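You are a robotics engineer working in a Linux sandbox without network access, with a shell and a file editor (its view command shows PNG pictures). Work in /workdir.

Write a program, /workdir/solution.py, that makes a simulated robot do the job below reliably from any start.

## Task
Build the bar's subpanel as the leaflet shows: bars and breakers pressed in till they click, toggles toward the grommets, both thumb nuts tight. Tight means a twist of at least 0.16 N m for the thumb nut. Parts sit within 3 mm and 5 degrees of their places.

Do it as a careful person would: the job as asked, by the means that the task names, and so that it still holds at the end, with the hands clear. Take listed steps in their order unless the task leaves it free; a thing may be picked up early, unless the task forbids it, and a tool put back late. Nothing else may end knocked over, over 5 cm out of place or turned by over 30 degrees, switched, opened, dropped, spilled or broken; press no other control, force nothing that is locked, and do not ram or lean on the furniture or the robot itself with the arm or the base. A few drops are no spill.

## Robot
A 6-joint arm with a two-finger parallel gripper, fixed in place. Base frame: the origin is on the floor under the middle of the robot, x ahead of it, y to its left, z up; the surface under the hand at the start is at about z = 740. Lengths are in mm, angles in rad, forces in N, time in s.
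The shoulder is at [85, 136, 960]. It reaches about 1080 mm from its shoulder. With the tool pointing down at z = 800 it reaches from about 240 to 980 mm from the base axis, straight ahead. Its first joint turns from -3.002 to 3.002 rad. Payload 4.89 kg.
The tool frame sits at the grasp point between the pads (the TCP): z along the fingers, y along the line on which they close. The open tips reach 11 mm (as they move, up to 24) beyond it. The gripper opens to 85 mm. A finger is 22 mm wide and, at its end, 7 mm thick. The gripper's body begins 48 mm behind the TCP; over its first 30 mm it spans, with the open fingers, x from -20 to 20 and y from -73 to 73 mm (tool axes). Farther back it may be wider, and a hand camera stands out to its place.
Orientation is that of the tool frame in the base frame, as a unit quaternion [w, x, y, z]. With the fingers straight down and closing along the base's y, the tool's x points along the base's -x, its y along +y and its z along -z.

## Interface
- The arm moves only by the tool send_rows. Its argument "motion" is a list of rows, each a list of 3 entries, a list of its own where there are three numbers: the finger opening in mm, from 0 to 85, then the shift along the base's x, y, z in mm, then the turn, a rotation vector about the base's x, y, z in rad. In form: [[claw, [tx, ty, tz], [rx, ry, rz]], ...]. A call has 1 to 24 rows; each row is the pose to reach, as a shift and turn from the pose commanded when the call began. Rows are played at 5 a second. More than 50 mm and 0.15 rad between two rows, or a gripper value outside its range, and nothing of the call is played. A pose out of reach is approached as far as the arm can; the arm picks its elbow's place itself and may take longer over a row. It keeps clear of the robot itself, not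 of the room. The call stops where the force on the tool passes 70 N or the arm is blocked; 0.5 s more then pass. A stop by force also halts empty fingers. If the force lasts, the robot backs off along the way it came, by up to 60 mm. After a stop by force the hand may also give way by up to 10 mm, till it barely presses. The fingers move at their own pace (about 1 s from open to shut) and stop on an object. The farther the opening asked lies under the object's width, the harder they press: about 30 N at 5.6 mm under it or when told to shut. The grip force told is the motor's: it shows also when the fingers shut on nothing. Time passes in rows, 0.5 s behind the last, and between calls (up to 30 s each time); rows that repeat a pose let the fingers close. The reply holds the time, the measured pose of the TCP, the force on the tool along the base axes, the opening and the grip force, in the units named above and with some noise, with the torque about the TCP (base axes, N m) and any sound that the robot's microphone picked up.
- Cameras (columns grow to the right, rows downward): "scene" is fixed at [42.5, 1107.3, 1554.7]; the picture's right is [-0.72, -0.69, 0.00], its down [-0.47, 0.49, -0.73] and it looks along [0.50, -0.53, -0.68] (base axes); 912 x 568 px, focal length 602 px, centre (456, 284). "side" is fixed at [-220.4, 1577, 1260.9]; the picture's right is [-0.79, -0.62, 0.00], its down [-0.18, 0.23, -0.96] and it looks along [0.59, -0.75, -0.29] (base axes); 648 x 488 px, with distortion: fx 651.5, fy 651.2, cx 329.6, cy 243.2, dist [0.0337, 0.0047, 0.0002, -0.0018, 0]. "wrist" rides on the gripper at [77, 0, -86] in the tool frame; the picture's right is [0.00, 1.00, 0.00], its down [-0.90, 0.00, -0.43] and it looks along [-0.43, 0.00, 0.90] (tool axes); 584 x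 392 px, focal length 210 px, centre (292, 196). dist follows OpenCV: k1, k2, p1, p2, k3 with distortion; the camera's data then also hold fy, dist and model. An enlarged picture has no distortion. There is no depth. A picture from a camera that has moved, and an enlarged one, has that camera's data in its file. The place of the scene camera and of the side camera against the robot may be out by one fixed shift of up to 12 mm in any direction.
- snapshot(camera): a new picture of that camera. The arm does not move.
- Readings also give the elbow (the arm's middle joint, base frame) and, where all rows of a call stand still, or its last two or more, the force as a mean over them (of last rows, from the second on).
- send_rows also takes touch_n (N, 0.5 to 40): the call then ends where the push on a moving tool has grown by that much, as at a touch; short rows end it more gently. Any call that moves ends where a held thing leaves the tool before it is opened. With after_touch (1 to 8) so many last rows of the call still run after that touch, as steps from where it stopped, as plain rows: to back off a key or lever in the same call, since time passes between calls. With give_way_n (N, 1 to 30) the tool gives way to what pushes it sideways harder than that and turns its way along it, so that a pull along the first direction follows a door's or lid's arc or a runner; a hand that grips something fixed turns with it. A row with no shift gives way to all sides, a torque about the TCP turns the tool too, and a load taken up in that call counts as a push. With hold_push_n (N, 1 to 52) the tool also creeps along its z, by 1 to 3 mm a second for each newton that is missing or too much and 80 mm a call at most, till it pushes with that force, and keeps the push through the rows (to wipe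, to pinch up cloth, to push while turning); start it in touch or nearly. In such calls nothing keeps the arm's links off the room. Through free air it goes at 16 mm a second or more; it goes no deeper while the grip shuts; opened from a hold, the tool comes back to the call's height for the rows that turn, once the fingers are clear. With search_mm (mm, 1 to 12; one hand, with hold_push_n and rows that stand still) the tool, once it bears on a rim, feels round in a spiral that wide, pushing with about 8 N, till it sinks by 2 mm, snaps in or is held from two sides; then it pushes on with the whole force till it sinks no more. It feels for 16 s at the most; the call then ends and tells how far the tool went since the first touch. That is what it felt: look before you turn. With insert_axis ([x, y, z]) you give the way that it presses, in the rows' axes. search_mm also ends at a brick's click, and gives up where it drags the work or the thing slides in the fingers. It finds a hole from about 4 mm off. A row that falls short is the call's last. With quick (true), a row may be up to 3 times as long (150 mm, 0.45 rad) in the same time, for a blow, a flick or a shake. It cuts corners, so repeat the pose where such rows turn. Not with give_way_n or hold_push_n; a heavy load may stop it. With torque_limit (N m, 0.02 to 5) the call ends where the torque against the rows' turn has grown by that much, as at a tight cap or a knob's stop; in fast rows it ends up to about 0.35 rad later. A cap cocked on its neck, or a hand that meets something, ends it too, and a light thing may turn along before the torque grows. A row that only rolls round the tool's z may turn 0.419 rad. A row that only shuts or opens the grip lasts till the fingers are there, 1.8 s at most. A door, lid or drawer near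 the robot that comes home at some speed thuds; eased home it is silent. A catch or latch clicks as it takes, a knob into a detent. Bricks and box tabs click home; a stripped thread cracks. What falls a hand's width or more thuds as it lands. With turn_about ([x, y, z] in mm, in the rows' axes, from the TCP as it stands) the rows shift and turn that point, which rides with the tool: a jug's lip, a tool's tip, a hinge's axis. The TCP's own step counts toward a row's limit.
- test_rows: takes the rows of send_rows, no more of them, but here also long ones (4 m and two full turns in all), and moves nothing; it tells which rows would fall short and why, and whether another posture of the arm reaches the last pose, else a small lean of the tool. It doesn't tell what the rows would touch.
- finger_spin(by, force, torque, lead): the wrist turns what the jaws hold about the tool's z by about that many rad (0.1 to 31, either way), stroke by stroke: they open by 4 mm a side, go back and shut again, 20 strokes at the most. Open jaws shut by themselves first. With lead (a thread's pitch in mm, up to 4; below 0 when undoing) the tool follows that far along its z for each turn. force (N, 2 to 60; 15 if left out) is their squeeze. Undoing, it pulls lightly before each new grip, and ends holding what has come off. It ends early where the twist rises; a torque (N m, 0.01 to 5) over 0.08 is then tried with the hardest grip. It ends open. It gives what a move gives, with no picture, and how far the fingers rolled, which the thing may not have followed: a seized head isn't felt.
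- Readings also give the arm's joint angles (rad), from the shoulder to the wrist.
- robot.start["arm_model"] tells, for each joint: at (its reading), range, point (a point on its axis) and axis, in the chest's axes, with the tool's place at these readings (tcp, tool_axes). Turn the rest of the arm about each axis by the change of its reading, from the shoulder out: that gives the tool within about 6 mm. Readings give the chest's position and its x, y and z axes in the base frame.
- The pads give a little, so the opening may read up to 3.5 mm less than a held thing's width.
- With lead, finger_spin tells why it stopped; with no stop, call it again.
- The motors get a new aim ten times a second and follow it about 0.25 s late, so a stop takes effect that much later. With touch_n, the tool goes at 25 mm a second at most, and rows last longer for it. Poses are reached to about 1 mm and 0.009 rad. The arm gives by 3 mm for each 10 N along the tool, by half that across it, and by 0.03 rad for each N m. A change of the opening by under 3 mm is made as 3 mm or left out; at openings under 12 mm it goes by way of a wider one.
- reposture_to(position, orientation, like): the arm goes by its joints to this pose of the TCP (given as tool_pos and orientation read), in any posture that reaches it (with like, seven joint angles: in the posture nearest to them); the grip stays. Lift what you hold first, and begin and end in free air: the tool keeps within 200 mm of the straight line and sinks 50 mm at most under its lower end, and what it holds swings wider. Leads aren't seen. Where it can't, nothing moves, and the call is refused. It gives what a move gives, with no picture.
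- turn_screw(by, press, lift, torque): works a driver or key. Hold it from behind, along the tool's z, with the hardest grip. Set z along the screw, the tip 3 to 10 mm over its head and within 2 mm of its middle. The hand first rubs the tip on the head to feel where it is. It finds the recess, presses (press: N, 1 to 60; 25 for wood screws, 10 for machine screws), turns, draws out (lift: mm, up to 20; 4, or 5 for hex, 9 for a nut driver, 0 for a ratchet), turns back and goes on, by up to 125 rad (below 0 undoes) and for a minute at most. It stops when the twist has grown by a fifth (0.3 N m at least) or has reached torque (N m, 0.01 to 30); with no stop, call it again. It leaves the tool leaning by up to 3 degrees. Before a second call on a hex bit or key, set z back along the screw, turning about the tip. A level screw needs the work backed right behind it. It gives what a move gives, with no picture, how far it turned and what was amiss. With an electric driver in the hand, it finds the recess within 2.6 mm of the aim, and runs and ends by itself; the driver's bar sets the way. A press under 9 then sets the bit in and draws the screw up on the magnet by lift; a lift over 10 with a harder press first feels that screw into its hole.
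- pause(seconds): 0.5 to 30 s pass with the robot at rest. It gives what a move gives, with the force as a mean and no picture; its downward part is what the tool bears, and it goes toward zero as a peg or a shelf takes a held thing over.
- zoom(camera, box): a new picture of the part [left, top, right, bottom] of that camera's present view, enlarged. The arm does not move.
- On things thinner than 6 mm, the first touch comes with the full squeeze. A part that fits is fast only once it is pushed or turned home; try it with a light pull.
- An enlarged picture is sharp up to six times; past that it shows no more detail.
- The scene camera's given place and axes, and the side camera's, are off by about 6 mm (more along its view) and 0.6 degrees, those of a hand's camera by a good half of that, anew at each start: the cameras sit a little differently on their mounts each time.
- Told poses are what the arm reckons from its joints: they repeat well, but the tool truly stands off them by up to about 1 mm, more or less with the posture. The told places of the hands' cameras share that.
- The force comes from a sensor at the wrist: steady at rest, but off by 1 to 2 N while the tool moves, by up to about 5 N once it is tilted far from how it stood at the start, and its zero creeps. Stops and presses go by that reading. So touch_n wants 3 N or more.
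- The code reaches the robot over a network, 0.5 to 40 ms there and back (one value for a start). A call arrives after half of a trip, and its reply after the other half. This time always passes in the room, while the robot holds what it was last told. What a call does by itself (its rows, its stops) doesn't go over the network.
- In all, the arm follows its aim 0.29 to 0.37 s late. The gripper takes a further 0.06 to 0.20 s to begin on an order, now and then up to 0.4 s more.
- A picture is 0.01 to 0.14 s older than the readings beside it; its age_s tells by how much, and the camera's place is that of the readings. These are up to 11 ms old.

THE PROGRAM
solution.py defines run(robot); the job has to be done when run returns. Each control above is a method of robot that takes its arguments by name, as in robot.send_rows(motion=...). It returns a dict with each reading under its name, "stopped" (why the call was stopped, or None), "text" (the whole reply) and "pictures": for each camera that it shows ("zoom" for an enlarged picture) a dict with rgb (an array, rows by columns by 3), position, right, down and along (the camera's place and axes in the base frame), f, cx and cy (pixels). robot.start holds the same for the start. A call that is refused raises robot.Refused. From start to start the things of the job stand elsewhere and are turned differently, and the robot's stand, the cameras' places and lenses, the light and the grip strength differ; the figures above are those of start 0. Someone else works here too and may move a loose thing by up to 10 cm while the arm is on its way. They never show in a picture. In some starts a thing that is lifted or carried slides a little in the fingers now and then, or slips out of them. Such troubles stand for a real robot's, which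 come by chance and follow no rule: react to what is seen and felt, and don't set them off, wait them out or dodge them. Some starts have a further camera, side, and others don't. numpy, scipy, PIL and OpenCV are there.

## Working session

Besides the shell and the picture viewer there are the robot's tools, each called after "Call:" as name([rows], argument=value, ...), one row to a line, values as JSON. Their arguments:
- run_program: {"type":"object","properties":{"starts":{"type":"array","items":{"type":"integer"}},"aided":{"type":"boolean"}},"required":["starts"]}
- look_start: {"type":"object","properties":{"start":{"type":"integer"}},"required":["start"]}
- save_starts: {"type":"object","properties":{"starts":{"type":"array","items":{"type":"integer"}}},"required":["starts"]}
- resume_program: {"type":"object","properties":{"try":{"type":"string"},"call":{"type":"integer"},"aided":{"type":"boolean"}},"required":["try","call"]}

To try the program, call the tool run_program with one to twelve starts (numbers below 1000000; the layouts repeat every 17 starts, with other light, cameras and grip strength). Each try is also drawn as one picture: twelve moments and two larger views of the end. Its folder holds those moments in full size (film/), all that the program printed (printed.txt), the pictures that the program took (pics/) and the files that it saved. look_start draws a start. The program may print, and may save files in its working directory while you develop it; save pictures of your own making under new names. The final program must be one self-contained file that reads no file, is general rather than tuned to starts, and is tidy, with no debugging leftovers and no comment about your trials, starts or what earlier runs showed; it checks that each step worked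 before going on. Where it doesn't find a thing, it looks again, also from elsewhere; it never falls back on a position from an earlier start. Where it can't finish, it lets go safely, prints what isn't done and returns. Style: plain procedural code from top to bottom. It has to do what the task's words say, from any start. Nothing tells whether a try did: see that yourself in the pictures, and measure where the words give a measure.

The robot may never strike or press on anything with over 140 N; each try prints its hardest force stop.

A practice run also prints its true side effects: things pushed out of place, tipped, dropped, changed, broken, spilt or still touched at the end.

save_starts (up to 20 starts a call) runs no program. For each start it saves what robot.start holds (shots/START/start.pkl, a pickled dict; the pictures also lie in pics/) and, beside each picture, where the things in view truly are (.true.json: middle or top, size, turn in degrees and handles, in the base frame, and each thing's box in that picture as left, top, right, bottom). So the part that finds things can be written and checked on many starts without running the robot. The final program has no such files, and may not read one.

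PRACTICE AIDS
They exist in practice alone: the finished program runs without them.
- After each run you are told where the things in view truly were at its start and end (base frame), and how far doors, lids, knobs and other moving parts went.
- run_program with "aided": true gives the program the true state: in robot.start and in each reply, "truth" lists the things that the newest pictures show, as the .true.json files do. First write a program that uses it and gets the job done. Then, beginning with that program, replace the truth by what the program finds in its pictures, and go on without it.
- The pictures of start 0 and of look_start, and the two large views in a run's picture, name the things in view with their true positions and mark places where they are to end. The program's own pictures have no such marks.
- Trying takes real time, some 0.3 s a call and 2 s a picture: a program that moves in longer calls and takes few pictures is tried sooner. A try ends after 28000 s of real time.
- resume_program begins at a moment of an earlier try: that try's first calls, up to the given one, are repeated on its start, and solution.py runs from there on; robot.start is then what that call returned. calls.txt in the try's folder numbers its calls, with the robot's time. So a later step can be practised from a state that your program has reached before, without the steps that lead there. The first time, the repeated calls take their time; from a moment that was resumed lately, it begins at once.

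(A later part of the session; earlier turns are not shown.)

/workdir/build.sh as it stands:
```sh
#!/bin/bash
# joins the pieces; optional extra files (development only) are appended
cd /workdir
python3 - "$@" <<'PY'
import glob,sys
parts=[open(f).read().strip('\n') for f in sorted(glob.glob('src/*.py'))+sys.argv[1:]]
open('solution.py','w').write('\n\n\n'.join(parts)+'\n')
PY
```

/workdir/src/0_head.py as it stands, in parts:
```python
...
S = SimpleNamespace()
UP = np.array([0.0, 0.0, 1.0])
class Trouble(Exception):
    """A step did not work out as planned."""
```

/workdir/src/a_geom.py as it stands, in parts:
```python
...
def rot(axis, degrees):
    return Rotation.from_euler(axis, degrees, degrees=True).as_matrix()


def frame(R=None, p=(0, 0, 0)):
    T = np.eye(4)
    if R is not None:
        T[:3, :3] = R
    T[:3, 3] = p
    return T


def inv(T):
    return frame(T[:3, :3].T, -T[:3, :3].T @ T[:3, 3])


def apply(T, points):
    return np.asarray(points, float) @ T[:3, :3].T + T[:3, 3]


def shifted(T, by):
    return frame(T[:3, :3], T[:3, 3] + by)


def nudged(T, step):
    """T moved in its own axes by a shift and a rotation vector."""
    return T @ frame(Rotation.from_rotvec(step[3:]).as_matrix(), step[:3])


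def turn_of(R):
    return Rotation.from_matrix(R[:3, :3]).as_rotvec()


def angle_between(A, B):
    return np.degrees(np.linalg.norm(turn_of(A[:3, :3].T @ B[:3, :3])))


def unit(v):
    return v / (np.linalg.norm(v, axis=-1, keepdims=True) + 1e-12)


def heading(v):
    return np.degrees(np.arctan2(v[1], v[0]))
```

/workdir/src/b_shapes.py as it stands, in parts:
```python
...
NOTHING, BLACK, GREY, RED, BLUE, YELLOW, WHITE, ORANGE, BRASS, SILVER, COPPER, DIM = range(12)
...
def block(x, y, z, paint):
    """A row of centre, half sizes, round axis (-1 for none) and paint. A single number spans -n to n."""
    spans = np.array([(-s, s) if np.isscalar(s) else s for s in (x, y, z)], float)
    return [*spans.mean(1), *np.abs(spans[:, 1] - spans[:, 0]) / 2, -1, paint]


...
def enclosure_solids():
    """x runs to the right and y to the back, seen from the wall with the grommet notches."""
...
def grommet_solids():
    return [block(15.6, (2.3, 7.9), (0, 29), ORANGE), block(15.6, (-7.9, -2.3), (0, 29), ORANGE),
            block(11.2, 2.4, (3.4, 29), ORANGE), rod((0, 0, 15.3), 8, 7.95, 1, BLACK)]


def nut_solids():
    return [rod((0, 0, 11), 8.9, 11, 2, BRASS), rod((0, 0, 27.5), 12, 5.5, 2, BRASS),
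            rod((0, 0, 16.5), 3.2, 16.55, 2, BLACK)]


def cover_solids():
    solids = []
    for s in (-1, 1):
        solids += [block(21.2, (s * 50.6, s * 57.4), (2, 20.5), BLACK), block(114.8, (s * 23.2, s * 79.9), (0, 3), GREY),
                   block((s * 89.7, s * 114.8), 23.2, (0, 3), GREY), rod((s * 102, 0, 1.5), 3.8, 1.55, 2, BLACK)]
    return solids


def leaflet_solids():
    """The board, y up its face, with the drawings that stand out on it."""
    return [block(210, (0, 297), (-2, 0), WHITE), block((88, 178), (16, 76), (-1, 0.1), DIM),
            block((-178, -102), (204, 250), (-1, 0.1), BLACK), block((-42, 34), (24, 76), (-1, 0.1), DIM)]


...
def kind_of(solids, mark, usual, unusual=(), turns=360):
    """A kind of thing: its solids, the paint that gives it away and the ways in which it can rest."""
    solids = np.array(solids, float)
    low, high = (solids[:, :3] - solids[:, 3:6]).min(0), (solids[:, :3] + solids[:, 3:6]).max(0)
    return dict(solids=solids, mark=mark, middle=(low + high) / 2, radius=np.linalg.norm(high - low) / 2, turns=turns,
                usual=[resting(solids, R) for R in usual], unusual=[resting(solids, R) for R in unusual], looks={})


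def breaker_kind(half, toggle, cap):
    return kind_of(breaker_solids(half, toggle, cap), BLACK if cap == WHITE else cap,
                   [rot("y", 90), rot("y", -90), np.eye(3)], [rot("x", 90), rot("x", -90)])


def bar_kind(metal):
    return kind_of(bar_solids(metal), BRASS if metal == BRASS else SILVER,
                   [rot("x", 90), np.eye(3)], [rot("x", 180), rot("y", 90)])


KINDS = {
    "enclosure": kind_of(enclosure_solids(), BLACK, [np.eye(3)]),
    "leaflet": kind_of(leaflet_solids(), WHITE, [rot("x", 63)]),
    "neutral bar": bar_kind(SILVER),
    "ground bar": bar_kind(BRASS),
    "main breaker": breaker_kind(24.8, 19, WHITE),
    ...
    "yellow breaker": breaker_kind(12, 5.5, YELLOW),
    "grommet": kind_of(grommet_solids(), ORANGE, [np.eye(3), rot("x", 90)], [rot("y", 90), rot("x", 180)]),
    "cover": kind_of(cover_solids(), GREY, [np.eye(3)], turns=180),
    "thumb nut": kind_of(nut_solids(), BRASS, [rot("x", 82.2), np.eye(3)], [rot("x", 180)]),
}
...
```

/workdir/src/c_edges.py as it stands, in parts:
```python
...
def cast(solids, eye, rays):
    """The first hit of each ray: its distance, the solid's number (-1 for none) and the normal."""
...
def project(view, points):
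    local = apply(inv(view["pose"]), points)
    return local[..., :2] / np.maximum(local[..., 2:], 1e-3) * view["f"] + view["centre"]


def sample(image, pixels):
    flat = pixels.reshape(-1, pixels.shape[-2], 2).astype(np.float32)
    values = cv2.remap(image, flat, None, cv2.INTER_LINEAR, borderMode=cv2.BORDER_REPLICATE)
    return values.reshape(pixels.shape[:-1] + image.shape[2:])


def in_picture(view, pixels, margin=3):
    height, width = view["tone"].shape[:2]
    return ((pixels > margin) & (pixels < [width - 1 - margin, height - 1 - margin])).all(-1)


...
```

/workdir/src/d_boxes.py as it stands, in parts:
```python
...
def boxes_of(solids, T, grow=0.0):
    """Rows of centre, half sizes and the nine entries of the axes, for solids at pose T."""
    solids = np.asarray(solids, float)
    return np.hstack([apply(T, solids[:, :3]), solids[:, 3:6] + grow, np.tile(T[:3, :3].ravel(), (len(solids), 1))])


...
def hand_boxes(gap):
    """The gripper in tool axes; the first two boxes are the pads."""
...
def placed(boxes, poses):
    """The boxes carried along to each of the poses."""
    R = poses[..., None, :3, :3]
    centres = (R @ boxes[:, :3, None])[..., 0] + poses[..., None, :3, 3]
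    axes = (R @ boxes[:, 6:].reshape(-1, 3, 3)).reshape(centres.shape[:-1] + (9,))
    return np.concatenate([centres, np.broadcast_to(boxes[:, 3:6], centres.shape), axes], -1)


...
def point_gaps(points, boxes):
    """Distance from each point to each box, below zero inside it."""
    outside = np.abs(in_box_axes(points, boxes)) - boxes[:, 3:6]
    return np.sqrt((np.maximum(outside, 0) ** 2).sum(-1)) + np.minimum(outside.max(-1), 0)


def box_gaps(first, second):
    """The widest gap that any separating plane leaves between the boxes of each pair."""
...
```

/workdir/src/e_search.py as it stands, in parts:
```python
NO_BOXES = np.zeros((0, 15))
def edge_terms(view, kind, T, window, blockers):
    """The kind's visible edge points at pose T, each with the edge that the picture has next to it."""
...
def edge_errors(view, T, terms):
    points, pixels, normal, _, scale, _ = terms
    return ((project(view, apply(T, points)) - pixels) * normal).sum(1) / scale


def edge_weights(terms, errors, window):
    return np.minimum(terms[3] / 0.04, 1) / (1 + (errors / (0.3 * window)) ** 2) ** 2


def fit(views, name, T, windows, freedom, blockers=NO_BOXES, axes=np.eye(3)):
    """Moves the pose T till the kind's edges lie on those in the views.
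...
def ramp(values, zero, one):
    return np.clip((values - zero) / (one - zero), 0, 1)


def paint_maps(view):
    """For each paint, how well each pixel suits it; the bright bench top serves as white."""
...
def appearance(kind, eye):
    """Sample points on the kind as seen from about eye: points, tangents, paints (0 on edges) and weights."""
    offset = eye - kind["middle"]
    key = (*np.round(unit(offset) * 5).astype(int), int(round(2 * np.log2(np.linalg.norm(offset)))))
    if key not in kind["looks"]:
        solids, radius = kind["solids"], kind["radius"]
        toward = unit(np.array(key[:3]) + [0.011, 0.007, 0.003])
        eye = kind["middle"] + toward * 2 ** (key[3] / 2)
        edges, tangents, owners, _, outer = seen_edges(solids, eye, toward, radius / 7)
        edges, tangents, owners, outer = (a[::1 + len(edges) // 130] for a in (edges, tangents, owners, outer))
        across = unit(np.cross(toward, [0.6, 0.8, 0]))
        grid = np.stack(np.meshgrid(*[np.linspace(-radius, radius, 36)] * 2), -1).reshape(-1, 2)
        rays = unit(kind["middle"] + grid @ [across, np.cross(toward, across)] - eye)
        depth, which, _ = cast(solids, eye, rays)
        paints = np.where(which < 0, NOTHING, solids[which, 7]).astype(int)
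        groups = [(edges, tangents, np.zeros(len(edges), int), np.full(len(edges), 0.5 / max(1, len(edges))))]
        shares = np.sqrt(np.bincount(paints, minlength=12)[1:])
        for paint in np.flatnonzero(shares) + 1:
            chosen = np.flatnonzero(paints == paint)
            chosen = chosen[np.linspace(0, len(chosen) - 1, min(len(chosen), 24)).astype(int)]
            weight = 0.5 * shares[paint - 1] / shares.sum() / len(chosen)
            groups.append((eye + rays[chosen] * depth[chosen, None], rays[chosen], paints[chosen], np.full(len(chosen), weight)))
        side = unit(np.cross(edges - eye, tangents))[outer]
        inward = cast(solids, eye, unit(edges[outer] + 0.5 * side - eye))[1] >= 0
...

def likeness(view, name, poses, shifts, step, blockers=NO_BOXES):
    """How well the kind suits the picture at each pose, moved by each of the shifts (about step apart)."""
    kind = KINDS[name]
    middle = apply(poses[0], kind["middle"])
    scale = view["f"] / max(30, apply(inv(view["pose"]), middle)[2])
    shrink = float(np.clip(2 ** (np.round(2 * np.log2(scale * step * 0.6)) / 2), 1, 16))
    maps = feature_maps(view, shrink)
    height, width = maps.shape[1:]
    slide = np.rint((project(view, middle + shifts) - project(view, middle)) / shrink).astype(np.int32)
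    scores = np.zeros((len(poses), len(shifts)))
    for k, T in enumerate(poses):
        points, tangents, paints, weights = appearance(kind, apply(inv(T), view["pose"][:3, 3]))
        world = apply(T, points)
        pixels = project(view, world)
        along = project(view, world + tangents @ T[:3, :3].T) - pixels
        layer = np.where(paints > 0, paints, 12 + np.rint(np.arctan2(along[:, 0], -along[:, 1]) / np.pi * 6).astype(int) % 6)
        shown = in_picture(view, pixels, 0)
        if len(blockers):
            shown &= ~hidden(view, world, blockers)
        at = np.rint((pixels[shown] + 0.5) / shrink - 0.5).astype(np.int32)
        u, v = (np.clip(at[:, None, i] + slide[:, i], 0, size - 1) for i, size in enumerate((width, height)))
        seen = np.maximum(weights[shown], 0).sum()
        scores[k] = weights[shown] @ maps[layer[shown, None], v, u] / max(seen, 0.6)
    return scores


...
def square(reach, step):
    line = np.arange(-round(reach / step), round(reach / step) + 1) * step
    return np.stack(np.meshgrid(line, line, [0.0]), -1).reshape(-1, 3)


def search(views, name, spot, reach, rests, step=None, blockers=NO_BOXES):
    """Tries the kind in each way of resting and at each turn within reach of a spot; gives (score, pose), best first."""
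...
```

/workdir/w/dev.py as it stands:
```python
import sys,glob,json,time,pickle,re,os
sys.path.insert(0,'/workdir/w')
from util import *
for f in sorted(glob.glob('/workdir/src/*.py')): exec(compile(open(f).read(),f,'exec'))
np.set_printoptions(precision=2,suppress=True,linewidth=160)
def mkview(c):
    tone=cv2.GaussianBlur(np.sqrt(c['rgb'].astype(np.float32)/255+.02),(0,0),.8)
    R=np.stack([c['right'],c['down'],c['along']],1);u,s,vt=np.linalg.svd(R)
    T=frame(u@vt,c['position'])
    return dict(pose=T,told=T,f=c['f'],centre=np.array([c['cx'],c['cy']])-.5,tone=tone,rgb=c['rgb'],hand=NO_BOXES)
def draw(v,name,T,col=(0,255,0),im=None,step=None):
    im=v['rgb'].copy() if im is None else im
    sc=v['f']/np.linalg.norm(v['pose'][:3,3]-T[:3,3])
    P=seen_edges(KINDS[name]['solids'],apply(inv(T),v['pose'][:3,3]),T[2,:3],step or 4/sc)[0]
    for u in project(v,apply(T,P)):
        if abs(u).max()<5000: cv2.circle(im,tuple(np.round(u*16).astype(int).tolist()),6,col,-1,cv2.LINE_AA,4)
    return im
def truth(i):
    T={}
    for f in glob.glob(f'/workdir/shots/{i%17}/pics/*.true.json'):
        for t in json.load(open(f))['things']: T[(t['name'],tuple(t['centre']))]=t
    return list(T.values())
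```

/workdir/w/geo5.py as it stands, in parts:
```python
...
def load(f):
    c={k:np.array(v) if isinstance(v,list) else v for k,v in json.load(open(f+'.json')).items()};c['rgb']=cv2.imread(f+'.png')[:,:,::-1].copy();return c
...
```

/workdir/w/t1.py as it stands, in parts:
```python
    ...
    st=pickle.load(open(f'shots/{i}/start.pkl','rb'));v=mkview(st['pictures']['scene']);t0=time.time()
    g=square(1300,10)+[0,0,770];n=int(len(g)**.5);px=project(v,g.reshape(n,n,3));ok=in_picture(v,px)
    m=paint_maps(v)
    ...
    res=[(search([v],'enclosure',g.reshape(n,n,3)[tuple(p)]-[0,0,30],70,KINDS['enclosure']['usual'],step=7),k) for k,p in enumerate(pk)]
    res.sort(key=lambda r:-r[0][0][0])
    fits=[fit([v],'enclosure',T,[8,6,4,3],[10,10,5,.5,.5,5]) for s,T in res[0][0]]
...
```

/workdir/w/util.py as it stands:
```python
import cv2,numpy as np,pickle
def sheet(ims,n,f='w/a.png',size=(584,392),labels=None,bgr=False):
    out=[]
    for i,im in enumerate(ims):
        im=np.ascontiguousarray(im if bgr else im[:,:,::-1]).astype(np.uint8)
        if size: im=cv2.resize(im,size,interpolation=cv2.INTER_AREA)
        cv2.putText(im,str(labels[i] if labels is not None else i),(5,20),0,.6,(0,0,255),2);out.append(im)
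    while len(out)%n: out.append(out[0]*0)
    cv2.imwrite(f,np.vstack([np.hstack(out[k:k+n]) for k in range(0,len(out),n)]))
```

View /workdir/w/a.png

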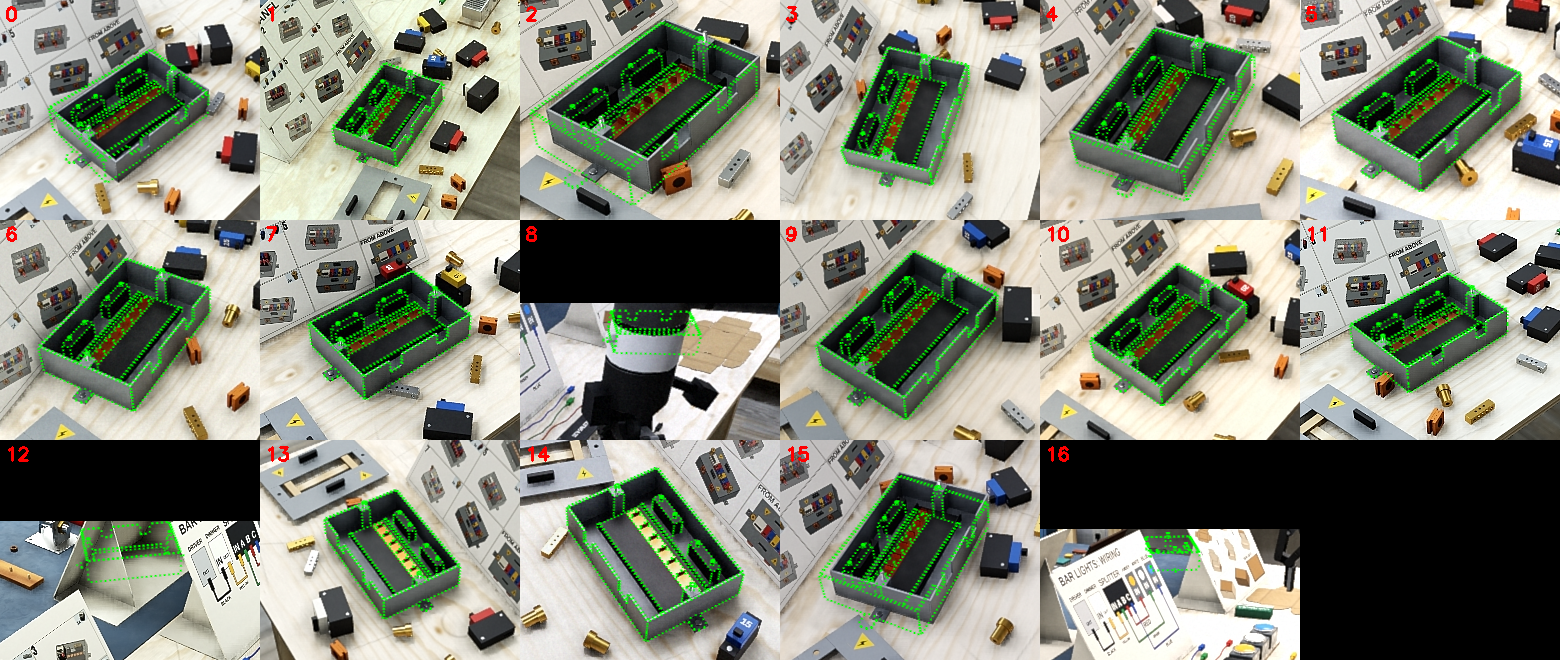

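```bash
cd /workdir; python3 - <<'EOF'
s=open('src/e_search.py').read()
a=s.index("        groups = [(edges, tangents");b=s.index("def likeness")
s=s[:a]+'''        groups = [(edges, tangents, np.zeros(len(edges), int), np.zeros(len(edges), int))]
        for paint in np.unique(paints[paints > 0]):
            chosen = np.flatnonzero(paints == paint)
            chosen = chosen[np.linspace(0, len(chosen) - 1, min(len(chosen), 24)).astype(int)]
            groups.append((eye + rays[chosen] * depth[chosen, None], rays[chosen], paints[chosen], paints[chosen]))
        shares = np.sqrt(np.bincount(paints, minlength=12))
        shares[0] = 0
        shares = 0.5 * shares / shares.sum()
        shares[0] = 0.5
        outer &= ~np.isin(solids[owners, 7], (WHITE, SILVER))
        side = unit(np.cross(edges - eye, tangents))[outer]
        inward = cast(solids, eye, unit(edges[outer] + 0.5 * side - eye))[1] >= 0
        around = edges[outer] + np.where(inward, -1, 1)[:, None] * side * (1.5 + radius / 15)
        groups.append((around, side, solids[owners[outer], 7].astype(int), np.full(len(around), 12)))
        kind["looks"][key] = [np.concatenate(column) for column in zip(*groups)] + [shares]
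    return kind["looks"][key]


'''+s[b:]
s=s.replace('points, tangents, paints (0 on edges) and weights."""','''points, tangents, paints (0 on edges),
    groups (the paint, or 12 for points around it that should not have it) and each group's share in the score."""''')
s=s.replace("points, tangents, paints, weights = appearance","points, tangents, paints, groups, shares = appearance")
a=s.index("        seen = np.maximum(weights[shown]");b=s.index("    return scores")
s=s[:a]+'''        member = (groups[shown] == np.arange(13)[:, None]).astype(np.float32)
        unseen = 0.1 * np.bincount(groups, minlength=13)[:, None] + 0.01
        means = (member @ maps[layer[shown, None], v, u] + 0.15 * unseen) / (member.sum(1, keepdims=True) + unseen)
        scores[k] = np.exp(shares @ np.log(means[:12] + 0.03)) * (1 - 0.5 * means[12])
'''+s[b:]
s+='''

def likely_spots(view, name, ground, count):
    """The places on a grid of bench points where the picture shows the paints that give the kind away."""
    kind = KINDS[name]
    inner, outer, height, width = kind["mark"]
    step = np.linalg.norm(ground[0, 1] - ground[0, 0])
    pixels = project(view, ground + height * UP)
    shown = in_picture(view, pixels)
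    if inner == NOTHING:
        tone = sample(view["tone"], pixels).mean(2)
        ring = [ndimage.shift(tone, 4 / step * np.array([np.cos(a), np.sin(a)]), order=1, mode="nearest")
                for a in np.radians(np.arange(0, 360, 45))]
        core = ramp(np.min(ring, 0) - tone, 0.02, 0.15) * 8
    else:
        core = sample(paint_maps(view)[inner], pixels)
    score = ndimage.uniform_filter(core * shown, int(width / step) | 1)
    score *= ndimage.uniform_filter(sample(paint_maps(view)[outer], pixels), int(1.2 * kind["radius"] / step) | 1) ** 2 + 0.01
    score = ndimage.gaussian_filter(score, 0.2 * width / step)
    peaks = (score == ndimage.maximum_filter(score, int(kind["radius"] / step) | 1)) & (score > 0.03 * score.max() + 1e-3)
    order = np.argsort(-score[peaks])[:count]
    return list(zip(score[peaks][order], ground[peaks][order]))
'''
open('src/e_search.py','w').write(s)
s=open('src/b_shapes.py').read()
s=s.replace('BLACK if cap == WHITE else cap,','(BLACK, BLACK, 45, 35) if cap == WHITE else (cap, BLACK, 25, 18),')
s=s.replace('BRASS if metal == BRASS else SILVER,','(BRASS, BRASS, 10, 14) if metal == BRASS else (NOTHING, SILVER, 13, 24),')
s=s.replace('enclosure_solids(), BLACK,','enclosure_solids(), (COPPER, BLACK, 12, 25),').replace('leaflet_solids(), WHITE,','leaflet_solids(), None,')
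s=s.replace('grommet_solids(), ORANGE,','grommet_solids(), (ORANGE, ORANGE, 20, 14),').replace('cover_solids(), GREY,','cover_solids(), (YELLOW, GREY, 15, 14),').replace('nut_solids(), BRASS,','nut_solids(), (BRASS, BRASS, 15, 16),')
s=s.replace('"""A kind of thing: its solids, the paint that gives it away and the ways in which it can rest."""','''"""A kind of thing: its solids, the ways in which it can rest, and the mark that gives it away:
    a paint (NOTHING for a row of dark dots), the paint around it, the mark's height and its width."""''')
open('src/b_shapes.py','w').write(s)
s=open('w/t1.py').read()
a=s.index("    g=square");b=s.index("    res.sort")
s=s[:a]+'''    g=square(1100,5)+[0,0,740];n=int(len(g)**.5)
    res=[(search([v],'enclosure',p,80,KINDS['enclosure']['usual'],step=5),k) for k,(s,p) in enumerate(likely_spots(v,'enclosure',g.reshape(n,n,3),6))]
'''+s[b:]
open('w/t1.py','w').write(s)
EOF
python3 w/t1.py
cat > src/f_arm.py <<'EOF'
# ---------------------------------------------------------------- the arm


def measure_arm(start):
    """Takes the lengths of the links and the joints' ranges from the robot's own model."""
    model = start["arm_model"]
    used = [0, 1, 3, 4, 5, 6]
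    points = np.array(model["point"])[used] + start["chest position"]
    axes = unit(np.array(model["axis"])[used])

    def apart(a, b, axis):
        return np.linalg.norm(np.cross(b - a, axis))

    S.base = np.array([*points[0, :2], points[1, 2]])
    S.upper_arm, S.forearm = apart(points[1], points[2], axes[1]), apart(points[2], points[3], axes[1])
    S.wrist_side = (points[4] - points[0]) @ axes[1]
    S.wrist_offset = apart(points[4], points[5], axes[5])
    S.hand_length = (np.add(model["tcp"], start["chest position"]) - points[4]) @ axes[5]
    S.limits = np.array(model["range"])[used] + [0.1, -0.1]
    S.limits[2, 0] = 0.12
    S.limits[4] = [0.45, np.pi - 0.45]


def wrist_axes(position, z):
    """For a TCP and a tool's z: the wrist's middle, the shoulder's axis and the middle wrist joint's axis."""
    wrist = position - S.hand_length * z
    out = wrist - S.base
    swing = np.arctan2(out[..., 1], out[..., 0]) - np.arcsin(np.minimum(1, S.wrist_side / np.hypot(out[..., 0], out[..., 1])))
    shoulder = np.stack([-np.sin(swing), np.cos(swing), 0 * swing], -1)
    return wrist, shoulder, unit(np.cross(z, shoulder))


def solve_arm(poses):
    """The joint angles at these poses, by how far each is out of reach (mm), and points along the arm."""
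    z = poses[..., :3, 2]
    wrist, shoulder, link = wrist_axes(poses[..., :3, 3], z)
    ahead = np.cross(shoulder, UP)
    knuckle = wrist - S.wrist_offset * link
    out, rise = ((knuckle - S.base) * ahead).sum(-1), knuckle[..., 2] - S.base[2]
    a, b = S.upper_arm, S.forearm
    bend = np.arccos(np.clip((out ** 2 + rise ** 2 - a * a - b * b) / (2 * a * b), -1, 1))
    lift = np.arctan2(out, rise) - np.arctan2(b * np.sin(bend), a + b * np.cos(bend))
    pitch = np.arctan2(-link[..., 2], (link * ahead).sum(-1))
    roll = np.arctan2((poses[..., :3, 1] * link).sum(-1), -(poses[..., :3, 0] * link).sum(-1))
    joints = np.stack([np.arctan2(ahead[..., 1], ahead[..., 0]), lift, bend, lift + bend - pitch,
                       np.arccos(np.clip((z * shoulder).sum(-1), -1, 1)), roll], -1)
    longest = np.sqrt(a * a + b * b + 2 * a * b * np.cos(S.limits[2, 0] + 0.01))
    beyond = out - np.sqrt(np.maximum(longest ** 2 - rise ** 2, 0))
    elbow = S.base + a * (np.sin(lift)[..., None] * ahead + np.cos(lift)[..., None] * UP)
    side = S.wrist_side * shoulder
    chain = [(poses[..., :3, 3] - 140 * z, wrist - 25 * z, 5), (wrist, knuckle - 20 * link, 4),
             (knuckle, knuckle - 1.15 * side, 5), (knuckle - side, elbow, 11), (elbow + side, S.base + side, 8)]
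    spheres = [p + (q - p) * t for p, q, count in chain for t in np.linspace(0, 1, count)]
    return joints, beyond, np.stack(spheres, -2)


def reachable(poses, spare=0.0):
    joints, beyond, _ = solve_arm(poses)
    return ((joints >= S.limits[:, 0]) & (joints <= S.limits[:, 1])).all(-1) & (beyond <= -spare + 0.5)


def tool_poses(positions, z, rolls):
    """Tool poses from TCPs, directions of the fingers and angles of the last joint."""
    link = wrist_axes(positions, z)[2]
    x = -link * np.cos(rolls)[..., None] - np.cross(z, link) * np.sin(rolls)[..., None]
    poses = np.tile(np.eye(4), rolls.shape + (1, 1))
    poses[..., :3, :] = np.stack([x, np.cross(z, x), z, positions], -1)
    return poses


def pulled_in(poses):
    """The poses, each drawn toward the shoulder as far as the arm needs to reach it."""
    poses = np.array(poses)
    joints, beyond, _ = solve_arm(poses)
    poses[..., 0, 3] -= np.maximum(beyond, 0) * np.cos(joints[..., 0])
    poses[..., 1, 3] -= np.maximum(beyond, 0) * np.sin(joints[..., 0])
    return poses


def line(A, B, count):
    """count poses from A (left out) straight to B."""
    t = np.arange(1, count + 1)[:, None] / count
    poses = np.tile(np.eye(4), (count, 1, 1))
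    poses[:, :3, :3] = Rotation.from_rotvec(t * turn_of(B[:3, :3] @ A[:3, :3].T)).as_matrix() @ A[:3, :3]
    poses[:, :3, 3] = A[:3, 3] + t * (B[:3, 3] - A[:3, 3])
    return poses


def rows_needed(A, B, step):
    return int(max(1, np.ceil(np.linalg.norm(B[:3, 3] - A[:3, 3]) / step), np.ceil(angle_between(A, B) / 7)))


def swing(A, B, step):
    """Poses from A (left out) to B round the robot's base, with the last joint kept in its range."""
    ends = np.array([A, B])
    out = ends[:, :3, 3] - S.base
    polar = np.column_stack([np.hypot(out[:, 0], out[:, 1]), np.arctan2(out[:, 1], out[:, 0]), ends[:, 2, 3],
                             solve_arm(ends)[0][:, 5], ends[:, :3, 2]])
    t = np.linspace(0, 1, 121)
    mixed = polar[0] + t[:, None] * (polar[1] - polar[0])
    positions = np.column_stack([S.base[0] + mixed[:, 0] * np.cos(mixed[:, 1]), S.base[1] + mixed[:, 0] * np.sin(mixed[:, 1]), mixed[:, 2]])
    poses = tool_poses(positions, unit(mixed[:, 4:]), mixed[:, 3])
    turns = Rotation.from_matrix(poses[1:, :3, :3] @ poses[:-1, :3, :3].transpose(0, 2, 1)).magnitude()
    effort = np.maximum(np.linalg.norm(np.diff(positions, axis=0), axis=1) / step, turns / 0.115) + 1e-6
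    effort = np.concatenate([[0], np.cumsum(effort)])
    chosen = np.searchsorted(effort, np.linspace(0, effort[-1], int(np.ceil(effort[-1])) + 1)[1:])
    return poses[np.minimum(chosen, 120)]


def note(reply):
    """Takes in the readings of a reply."""
    w, x, y, z = reply["orientation"]
    S.tool = frame(Rotation.from_quat([x, y, z, w]).as_matrix(), reply["tool_pos"])
    S.reply = reply
    S.force = np.array(reply.get("mean force", reply["ft_force"]), float)
    return reply


def send(poses, gap=None, **options):
    """One call of rows through these poses; the rows count from where the tool now stands."""
    S.gap = S.gap if gap is None else float(np.clip(gap, 0, 85))
    rows = [[S.gap, (T[:3, 3] - S.tool[:3, 3]).tolist(), turn_of(T[:3, :3] @ S.tool[:3, :3].T).tolist()] for T in poses]
    return note(S.robot.send_rows(motion=rows, **options))


def follow(poses, gap=None):
    """Goes through the poses in free air and comes to rest at the last."""
    poses = list(poses) + [poses[-1]]
    while poses:
        rows = []
        while poses and len(rows) < 22:
            last = rows[-1] if rows else S.tool
            rows.append(line(last, poses[0], rows_needed(last, poses[0], 48))[0])
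            if np.allclose(rows[-1], poses[0], atol=1e-6):
                poses.pop(0)
        reply = send(rows, gap)
        if reply["stopped"]:
            raise Trouble("a move was stopped: " + str(reply["stopped"]))
        if np.linalg.norm(S.tool[:3, 3] - rows[-1][:3, 3]) > 25 or angle_between(S.tool, rows[-1]) > 8:
            raise Trouble("the arm did not get where it was sent")


def settle(T, within=0.3):
    """Takes out what is left between the tool and the pose T."""
    for _ in range(3):
        if np.linalg.norm(S.tool[:3, 3] - T[:3, 3]) < within and angle_between(S.tool, T) < within:
            return
        follow([T])


def slide(T, step=25, gap=None):
    follow(line(S.tool, T, rows_needed(S.tool, T, step)), gap)
EOF
cat > w/t2.py <<'EOF'
from dev import *
st=pickle.load(open('shots/0/start.pkl','rb'));measure_arm(st)
print(S.base,S.upper_arm,S.forearm,S.wrist_side,S.wrist_offset,S.hand_length)
P=pickle.load(open('runs/005_start0/pics.pkl','rb'))
for p in P[:40:4]:
    note(p[2]);q=solve_arm(S.tool)[0];print((q-np.array(p[2]['joint angles'])[[0,1,3,4,5,6]])*100, np.abs(tool_poses(S.tool[:3,3],S.tool[:3,2],q[5])-S.tool).max())
print(P[0][2].keys())
EOF
python3 w/t2.py
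```

```text
0 rank 0 [0.38 0.33] next 0.32 [0.53 0.21] [613. 630. 731.] -89 r studs [916, 765] 3.1
1 rank 0 [0.38 0.34] next 0.33 [0.61 0.25] [ 646. -557.  734.] -180 r studs [885, 738] 2.9
2 rank 5 [0.39 0.35] next 0.38 [0.4  0.27] [-1123.  -373.   739.] -89 r studs [1215, 1274] 2.4
3 rank 0 [0.38 0.34] next 0.31 [0.6  0.23] [ 621. -509.  731.] 180 r studs [836, 685] 2.1
4 rank 3 [0.46 0.41] next 0.38 [0.36 0.3 ] [-703. -941.  739.] -47 r studs [1201, 1230] 1.0
5 rank 0 [0.37 0.37] next 0.37 [0.71 0.25] [ 738. -504.  740.] -179 r studs [929, 766] 2.0
6 rank 0 [0.41 0.33] next 0.34 [0.72 0.2 ] [ 667. -520.  732.] -180 r studs [879, 725] 1.6
7 rank 0 [0.38 0.34] next 0.31 [0.75 0.21] [508. 568. 734.] -91 r studs [807, 646] 1.7
8 rank 0 [0.36 0.34] next 0.36 [0.31 0.19] [ 799. -205.  737.] -135 r studs [823, 722] 1.5
9 rank 4 [0.42 0.41] next 0.36 [0.2  0.06] [-324. -615.  740.] -9 r studs [771, 692] 1.4
10 rank 4 [0.39 0.39] next 0.37 [0.18 0.13] [-791. -145.  740.] -60 r studs [904, 833] 2.1
11 rank 0 [0.39 0.33] next 0.37 [0.73 0.21] [ 618. -501.  736.] 179 r studs [829, 676] 1.9
12 rank 0 [0.37 0.35] next 0.34 [0.36 0.21] [ 634. -265.  741.] 45 r studs [604, 675] 1.6
13 rank 0 [0.38 0.32] next 0.33 [0.71 0.22] [629. 632. 737.] -90 r studs [929, 777] 1.6
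14 rank 0 [0.4  0.33] next 0.31 [0.72 0.23] [815. 372. 740.] -90 r studs [892, 801] 1.6
15 rank 1 [0.39 0.38] next 0.37 [0.3  0.18] [-623. -387.  740.] -46 r studs [816, 766] 1.5
16 rank 0 [0.43 0.35] next 0.38 [0.67 0.22] [ 615. -621.  729.] -180 r studs [904, 769] 2.2
[ 60.   0. 960.] 425.03243151686866 391.9972688960059 133.9937488520739 100.03366951475347 242.02674366736576
[-0.09  0.3  -0.53 -0.32  0.08 -0.08] 1.0061951272177794e-12
[-0.18  0.01  0.1   0.22 -0.25 -0.24] 1.0681455719918631e-12
[-0.04  0.07  0.03  0.09  0.16  0.07] 9.654499422140361e-13
[-0.01 -0.05 -0.04 -0.24  0.09  0.01] 9.385825450181073e-13
[-0.01 -0.51  1.14  0.54 -0.09  0.08] 9.95981075391228e-13
[ 0.05 -0.03 -0.17 -0.12 -0.02 -0.04] 9.509060205914466e-13
[-0.11 -0.09 -0.03  0.08 -0.15 -0.21] 7.535083668130937e-13
[0.03 0.06 0.03 0.1  0.01 0.06] 8.58202398035246e-13
[ 0.07  0.07 -0.1  -0.08  0.05 -0.16] 9.71667191151937e-13
[ 0.07  0.06 -0.07 -0.08  0.13  0.05] 9.713341242445495e-13
dict_keys(['stopped', 'text', 't', 'tool_pos', 'orientation', 'ft_force', 'mean force', 'moment', 'finger_gap', 'finger_force', 'joint angles', 'elbow', 'chest position', 'chest axes', 'truth', 'pictures'])
```

```bash
cd /workdir; cat >> src/e_search.py <<'EOF'


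def polish(views, name, T, step, blockers):
    """The best pose on a finer grid of shifts and turns around T."""
    kind = KINDS[name]
    middle, shifts = apply(T, kind["middle"]), square(3 * step, step)
    turns = np.arange(-3, 4) * np.degrees(1.3 * step / kind["radius"])
    poses = [frame(rot("z", a), middle) @ shifted(T, -middle) for a in turns]
    scores = np.mean([likeness(v, name, poses, shifts, step, blockers) for v in views], 0)
    k, m = np.unravel_index(scores.argmax(), scores.shape)
    return shifted(poses[k], shifts[m])


def refine(views, name, T, blockers=NO_BOXES, height=1.5):
    """From a rough resting pose to an exact one; gives the pose and how well it suits the views (0 to 1)."""
    step = np.clip(KINDS[name]["radius"] / 30, 1, 2.5)
    T = polish(views, name, T, step, blockers)
    tilt = 4 if name == "thumb nut" else 0.5
    T, edges, visible = fit(views, name, T, [2.5 * step, 1.5 * step, 1.2], (5, 5, height, tilt, tilt, 8), blockers)
    colours = np.mean([likeness(v, name, [T], np.zeros((1, 3)), step, blockers) for v in views])
    return T, np.sqrt(edges * colours) * min(1, visible / 0.5)
EOF
cat > src/g_travel.py <<'EOF'
# ---------------------------------------------------------------- getting about without touching anything

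FAR = 25.0
DOWN = np.diag([-1.0, 1.0, -1.0])
ARM_RADII = np.repeat([42, 44, 46, 48, 62], [5, 4, 5, 11, 8])


def obstacles(without=()):
    """The boxes of everything known on the bench, but for the given things."""
    known = [boxes_of(KINDS[t["kind"]]["solids"], t["pose"]) for t in S.things
             if t["pose"] is not None and not any(t is other for other in without)]
    return np.vstack([S.clutter] + known)


def clearance(poses, gap, world, load=NO_BOXES):
    """At each pose, the least distance (up to FAR) from the hand, its load and the arm to the world."""
    poses = np.asarray(poses)
    shapes = np.vstack([hand_boxes(gap), load])
    moved = placed(shapes, poses)
    spheres = solve_arm(poses)[2]
    least = np.minimum(FAR, (spheres[..., 2] - ARM_RADII).min(1) - S.bench)
    bulk = moved[:, 2:len(shapes) - len(load)]
    least = np.minimum(least, (bulk[..., 2] - (np.abs(bulk[..., 12:]) * bulk[..., 3:6]).sum(-1)).min(1) - S.bench)
    close = world[(point_gaps(poses[:, :3, 3], world) < 150 + 60 * bool(len(load))).any(0)]
    rough = point_gaps(moved[..., :3], close) - np.linalg.norm(shapes[:, 3:6], axis=1)[:, None]
    k, m, n = np.nonzero(rough < FAR)
    if len(k):
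        np.minimum.at(least, k, box_gaps(moved[k, m], close[n]))
    tops = world[:, 2] + (np.abs(world[:, 12:]) * world[:, 3:6]).sum(1)
    tall = world[tops > (spheres[..., 2] - ARM_RADII).min() - FAR]
    if len(tall):
        least = np.minimum(least, (point_gaps(spheres, tall).min(-1) - ARM_RADII).min(1))
    return least


def raised(T, by):
    return pulled_in(shifted(T, by * UP))


def route(A, B, gap, world, load=NO_BOXES, step=45):
    """The lowest way from A to B that stays clear: up, round the base, and down. None if there is none."""
    wanted = np.minimum(10, clearance([A, B], gap, world, load) - 1.5)
    for extra in (0, 25, 55, 90, 130, 180, 240, 320):
        level = max(A[2, 3], B[2, 3]) + extra
        top_a, top_b = raised(A, level - A[2, 3]), raised(B, level - B[2, 3])
        across = pulled_in(swing(top_a, top_b, 15))
        rise, sink = line(A, top_a, rows_needed(A, top_a, 20)), line(top_b, B, rows_needed(top_b, B, 20))
        if not reachable(across).all() or clearance(across, gap, world, load).min() < min(10, wanted.min() + extra / 4):
            continue
        if all(clearance(leg, gap, world, load).min() >= least for leg, least in zip((rise, sink), wanted)):
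            return [*line(A, top_a, rows_needed(A, top_a, step)), *pulled_in(swing(top_a, top_b, step)),
                    *line(top_b, B, rows_needed(top_b, B, step))]
    return None


def load_boxes():
    return NO_BOXES if S.held is None else boxes_of(KINDS[S.held["kind"]]["solids"], S.held["in hand"])


def travel(T, gap=None):
    """Takes the hand, with what it holds, to the pose T."""
    world, load = obstacles([S.held]), load_boxes()
    width = max(S.gap, gap or 0) if S.held is None else S.held["width"]
    way = route(S.tool, T, width, world, load, 45 if S.held is None else 32)
    if way is None:
        raise Trouble("no clear way for the hand")
    follow(way, gap)


# ---------------------------------------------------------------- taking pictures


def make_view(picture):
    u, _, vt = np.linalg.svd(np.stack([picture["right"], picture["down"], picture["along"]], 1))
    told = frame(u @ vt, picture["position"])
    tone = cv2.GaussianBlur(np.sqrt(picture["rgb"].astype(np.float32) / 255 + 0.02), (0, 0), 0.8)
    return dict(told=told, pose=nudged(told, S.camera_error), f=picture["f"], rgb=picture["rgb"], tone=tone,
                centre=np.array([picture["cx"], picture["cy"]]) - 0.5, tool=S.tool,
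                hand=placed(hand_boxes(S.reply["finger_gap"]), S.tool))


def look(points=None, margin=0):
    """A picture from the hand's camera, enlarged onto the points and margin mm around them."""
    height, width = S.lens["rgb"].shape[:2]
    box = [0, 0, width, height]
    if points is not None:
        now = dict(S.lens, pose=S.tool @ S.mount)
        points = np.atleast_2d(points)
        depth = np.maximum(apply(inv(now["pose"]), points)[:, 2:], 30)
        pixels, pad = project(now, points), margin * now["f"] / depth
        low, high = (pixels - pad).min(0), (pixels + pad).max(0)
        half = np.array([width, height]) / 2 * np.clip(((high - low) / [width, height]).max(), 1 / 6, 1)
        middle = np.clip((low + high) / 2, half, [width, height] - half)
        box = np.rint([*(middle - half), *(middle + half)]).astype(int).tolist()
    return make_view(note(S.robot.zoom(camera="wrist", box=box))["pictures"]["zoom"])


def viewpoint(target, distance, facing, slant):
    """The tool pose whose camera looks along the heading facing, slant degrees off the plumb line, at the target."""
    R = rot("z", facing) @ rot("y", 13 - slant) @ DOWN
    sight = rot("z", facing) @ rot("y", -slant) @ -UP
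    return frame(R, target - distance * sight - R @ S.mount[:3, 3])


def go_look(target, distance, facings, slants=(13, 26, 40, 52)):
    """Takes the camera to the first of these views of the target that is within reach and clear."""
    poses = np.array([viewpoint(target, distance, facing, slant) for slant in slants for facing in facings])
    poses = poses[reachable(poses, 5)]
    world = obstacles()
    for T in poses:
        way = clearance([T], S.gap, world)[0] > 12 and route(S.tool, T, S.gap, world)
        if way:
            follow(way)
            return True
    return False


def outward(point):
    return heading(point - S.base)
EOF
cat > src/h_survey.py <<'EOF'
# ---------------------------------------------------------------- the first look round


def ground_grid(centre, reach, step):
    points = square(reach, step)
    side = int(round(np.sqrt(len(points))))
    return points.reshape(side, side, 3) + [centre[0], centre[1], S.bench]


def find_enclosure():
    """Looks down from high up, first where the scene camera points and then all round."""
    scene = S.robot.start["pictures"]["scene"]
    hint = scene["position"] + scene["along"] * (S.bench - scene["position"][2]) / scene["along"][2]
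    for turn in (0, 40, -40, 80, -80, 120, -120):
        facing = outward(hint) + turn
        target = np.array([*(S.base + rot("z", facing) @ [720, 0, 0])[:2], S.bench])
        if not go_look(target, 560, [facing]):
            continue
        view = look(target, 400)
        spots = likely_spots(view, "enclosure", ground_grid(target, 600, 4), 5)
        rough = [found for _, spot in spots for found in search([view], "enclosure", spot, 80, KINDS["enclosure"]["usual"], 5)]
        for _, T in sorted(rough, key=lambda f: -f[0])[:4]:
            close = look(T[:3, 3], 170)
            T, quality = max((refine([close], "enclosure", P, height=5) for _, P in search(
                [close], "enclosure", T[:3, 3], 24, KINDS["enclosure"]["usual"], 4)), key=lambda f: f[1])
            print('box', T[:3, 3], heading(T[:3, 0]), quality)
            if quality > 0.45:
                return T
    raise Trouble("the enclosure was not found")


def calibrate(views, T):
    """Finds the hand camera's error on its mount, together with the enclosure's pose, from views of it."""
    kind = KINDS["enclosure"]
    prior = np.diag(1 / np.array([20, 20, 10, 0.01, 0.01, 0.1, 3, 3, 3, 0.008, 0.008, 0.008]) ** 2)
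    state = np.concatenate([np.zeros(6), S.camera_error])

    def errors_at(x, seen):
        return np.concatenate([edge_errors(dict(v, pose=nudged(v["told"], x[6:])), nudged(T, x[:6]), t) for v, t in seen])

    # Each view is first matched by itself, since together they disagree by the camera's error.
    singles = [refine([v], "enclosure", search_near([v], "enclosure", T, 12), height=4)[0] for v in views]
    for window in (1.0, 1.5, 1.0, 0.7):
        seen = [(v, terms) for v, P in zip(views, singles) for terms in [edge_terms(v, kind, P, window, NO_BOXES)] if terms]
        terms = [np.concatenate([t[k] for _, t in seen]) for k in range(5)]
        for width in (10, 3, 1.5, window, window):
            errors = errors_at(state, seen)
            J = np.array([errors_at(state + d, seen) - errors for d in 1e-5 * np.eye(12)]).T / 1e-5
            weights = edge_weights(terms, errors, width) / 2
            state = state - np.linalg.solve(J.T @ (J * weights[:, None]) + prior, J.T @ (weights * errors) + prior @ state)
        S.camera_error = state[6:]
        singles = [nudged(T, state[:6])] * len(views)
        for v in views:
            v["pose"] = nudged(v["told"], S.camera_error)
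    return singles[0]


def search_near(views, name, T, reach, blockers=NO_BOXES):
    """The best pose within reach of T that is turned as T is."""
    step = max(1.5, reach / 6)
    shifts = square(reach, step)
    scores = np.mean([likeness(v, name, [T], shifts, step, blockers) for v in views], 0)
    return shifted(T, shifts[scores.argmax()])


def begin(robot):
    S.robot = robot
    note(robot.start)
    measure_arm(robot.start)
    S.gap, S.held, S.things, S.bench, S.camera_error = 85.0, None, [], 740.0, np.zeros(6)
    S.lens = make_view(robot.start["pictures"]["wrist"])
    S.mount = inv(S.tool) @ S.lens["pose"]
    # Till the bench has been surveyed, the hand keeps out of the whole layer in which things may stand.
    S.clutter = boxes_of([block(2000, 2000, (0, 275), NOTHING)], frame(None, S.bench * UP))
    S.clutter[0, 3:5] = 2000
EOF
cat > w/collect.py <<'EOF'
def run(robot):
    import pickle,time
    t0=time.time()
    begin(robot)
    S.clutter[0,2]-=0
    slide(raised(S.tool,max(0,1120-S.tool[2,3])),45)
    global ARM_RADII
    ARM_RADII=ARM_RADII.copy();ARM_RADII[-8:]=-200;ARM_RADII[14:25]=0
    T=find_enclosure()
    out=dict(T=T,cal=[],tiles=[],wide=[],truth={})
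    def keep(v): return {k:v[k] for k in('told','f','rgb','centre','tool','hand')}
    c=apply(T,[0,0,30]);V=[]
    for turn,sl in((0,(13,26,40)),(-110,(13,2,-10,-22)),(110,(13,2,-10,-22)),(0,(42,50))):
        if go_look(c,410 if sl[0]<40 else 470,[outward(c)+turn,outward(c)+turn*.7],sl):
            V.append(look(c,125));out['cal'].append(keep(V[-1]))
        else: print('no view',turn)
    T=calibrate(V,T);print(T[:3,3],heading(T[:3,0]),turn_of(T),S.camera_error,[round(np.hypot(*(apply(T,[s*102,0,0])[:2]-[60,0]))) for s in(-1,1)])
    out['T']=T;out['err']=S.camera_error
    for x,y in [(-330,-170),(-130,-170),(70,-170),(270,-170),(470,-170),(470,50),(270,50),(70,50),(-130,50),(-330,50)]:
        p=apply(T,[x,y,0])
        if go_look(p,440,[outward(p)]) or go_look(p,520,[outward(p)]) or go_look(p,620,[outward(p)]):
            out['tiles'].append(keep(look(p,160)));out['wide'].append(keep(look()))
            for t in S.reply.get('truth',[]): out['truth'][(t['name'],tuple(t['centre']))]=t
        else: print('no tile',x,y)
    pickle.dump(out,open('survey.pkl','wb'));print(time.time()-t0)
EOF
./build.sh w/collect.py
```

```text
(no output)
```

Call:
run_program(starts=[0,15], aided=true)

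```text
start 0: the program crashed; ended at 4 s after 3 calls; force stops 0; side effects: none; picture: runs/006_start0/film.png
truly, at the start (base frame, mm): cable grommet middle [437.0, 711.0, 755.0], turned 111.0 degrees; cable grommet middle [481.0, 475.0, 755.0], turned -57.0 degrees; subpanel cover middle [514.0, 906.0, 762.0], turned -3.0 degrees; main breaker middle [634.0, 387.0, 765.0], turned 79.0 degrees; red breaker middle [428.0, 559.0, 752.0], turned 60.0 degrees; blue breaker middle [425.0, 314.0, 752.0], turned -123.0 degrees; yellow breaker middle [526.0, 361.0, 752.0], turned 114.0 degrees; blue breaker middle [414.0, 426.0, 752.0], turned 95.0 degrees; red breaker middle [660.0, 442.0, 752.0], turned -99.0 degrees; neutral bar middle [533.0, 493.0, 746.0], turned 106.0 degrees; ground bar middle [529.0, 781.0, 746.0], turned 153.0 degrees; thumb nut middle [487.0, 716.0, 751.0], turned 40.0 degrees; thumb nut middle [748.0, 407.0, 751.0], turned -96.0 degrees; yellow plug middle [505.0, 87.0, 746.0], turned -90.0 degrees; red plug middle [675.0, 67.0, 746.0], turned -90.0 degrees; black plug middle [470.0, 167.0, 746.0], turned -90.0 degrees
truly, at the end (base frame, mm): cable grommet middle [437.0, 711.0, 755.0], turned 111.0 degrees; cable grommet middle [481.0, 475.0, 755.0], turned -57.0 degrees; subpanel cover middle [514.0, 906.0, 762.0], turned -3.0 degrees; main breaker middle [634.0, 387.0, 765.0], turned 79.0 degrees; red breaker middle [428.0, 559.0, 752.0], turned 60.0 degrees; blue breaker middle [425.0, 314.0, 752.0], turned -123.0 degrees; yellow breaker middle [526.0, 361.0, 752.0], turned 114.0 degrees; blue breaker middle [414.0, 426.0, 752.0], turned 95.0 degrees; red breaker middle [660.0, 442.0, 752.0], turned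 -99.0 degrees; neutral bar middle [533.0, 493.0, 746.0], turned 106.0 degrees; ground bar middle [529.0, 781.0, 746.0], turned 153.0 degrees; thumb nut middle [487.0, 716.0, 751.0], turned 40.0 degrees; thumb nut middle [748.0, 407.0, 751.0], turned -96.0 degrees
Traceback (most recent call last):
  File "solution.py", line 994, in run
    T=find_enclosure()
  File "solution.py", line 927, in find_enclosure
    view = look(target, 400)
  File "solution.py", line 882, in look
    return make_view(note(S.robot.zoom(camera="wrist", box=box))["pictures"]["zoom"])
                     ~~~~^^^^^^^^^^^^^^^^^^^^^^^^^^^^^^^^^^^^^^^
  File "solution.py", line 745, in note
    w, x, y, z = reply["orientation"]
                 ~~~~~^^^^^^^^^^^^^^^
KeyError: 'orientation'

start 15: the program crashed; ended at 4 s after 3 calls; force stops 0; side effects: none; picture: runs/006_start15/film.png
truly, at the start (base frame, mm): cable grommet middle [807.0, -99.0, 755.0], turned -26.0 degrees; cable grommet middle [904.0, -104.0, 755.0], turned 178.0 degrees; subpanel cover middle [1069.0, 262.0, 762.0], turned -71.0 degrees; main breaker middle [679.0, -147.0, 765.0], turned -30.0 degrees; red breaker middle [622.0, -192.0, 774.0], turned 44.0 degrees; blue breaker middle [791.0, 115.0, 752.0], turned 174.0 degrees; yellow breaker middle [778.0, -260.0, 752.0], turned -42.0 degrees; blue breaker middle [726.0, -24.0, 752.0], turned 29.0 degrees; red breaker middle [586.0, -6.0, 752.0], turned 59.0 degrees; neutral bar middle [716.0, 166.0, 746.0], turned -25.0 degrees; ground bar middle [701.0, 71.0, 746.0], turned -131.0 degrees; thumb nut middle [572.0, -101.0, 751.0], turned -68.0 degrees; thumb nut middle [857.0, 239.0, 751.0], turned 33.0 degrees
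truly, at the end (base frame, mm): cable grommet middle [807.0, -99.0, 755.0], turned -26.0 degrees; cable grommet middle [904.0, -104.0, 755.0], turned 178.0 degrees; subpanel cover middle [1069.0, 262.0, 762.0], turned -71.0 degrees; main breaker middle [679.0, -147.0, 765.0], turned -30.0 degrees; red breaker middle [622.0, -192.0, 774.0], turned 44.0 degrees; blue breaker middle [791.0, 115.0, 752.0], turned 174.0 degrees; yellow breaker middle [778.0, -260.0, 752.0], turned -42.0 degrees; blue breaker middle [726.0, -24.0, 752.0], turned 29.0 degrees; red breaker middle [586.0, -6.0, 752.0], turned 59.0 degrees; neutral bar middle [716.0, 166.0, 746.0], turned -25.0 degrees; ground bar middle [701.0, 71.0, 746.0], turned -131.0 degrees; thumb nut middle [572.0, -101.0, 751.0], turned -68.0 degrees; thumb nut middle [857.0, 239.0, 751.0], turned 33.0 degrees
Traceback (most recent call last):
  File "solution.py", line 994, in run
    T=find_enclosure()
  File "solution.py", line 927, in find_enclosure
    view = look(target, 400)
  File "solution.py", line 882, in look
    return make_view(note(S.robot.zoom(camera="wrist", box=box))["pictures"]["zoom"])
                     ~~~~^^^^^^^^^^^^^^^^^^^^^^^^^^^^^^^^^^^^^^^
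  File "solution.py", line 745, in note
    w, x, y, z = reply["orientation"]
                 ~~~~~^^^^^^^^^^^^^^^
KeyError: 'orientation'
```

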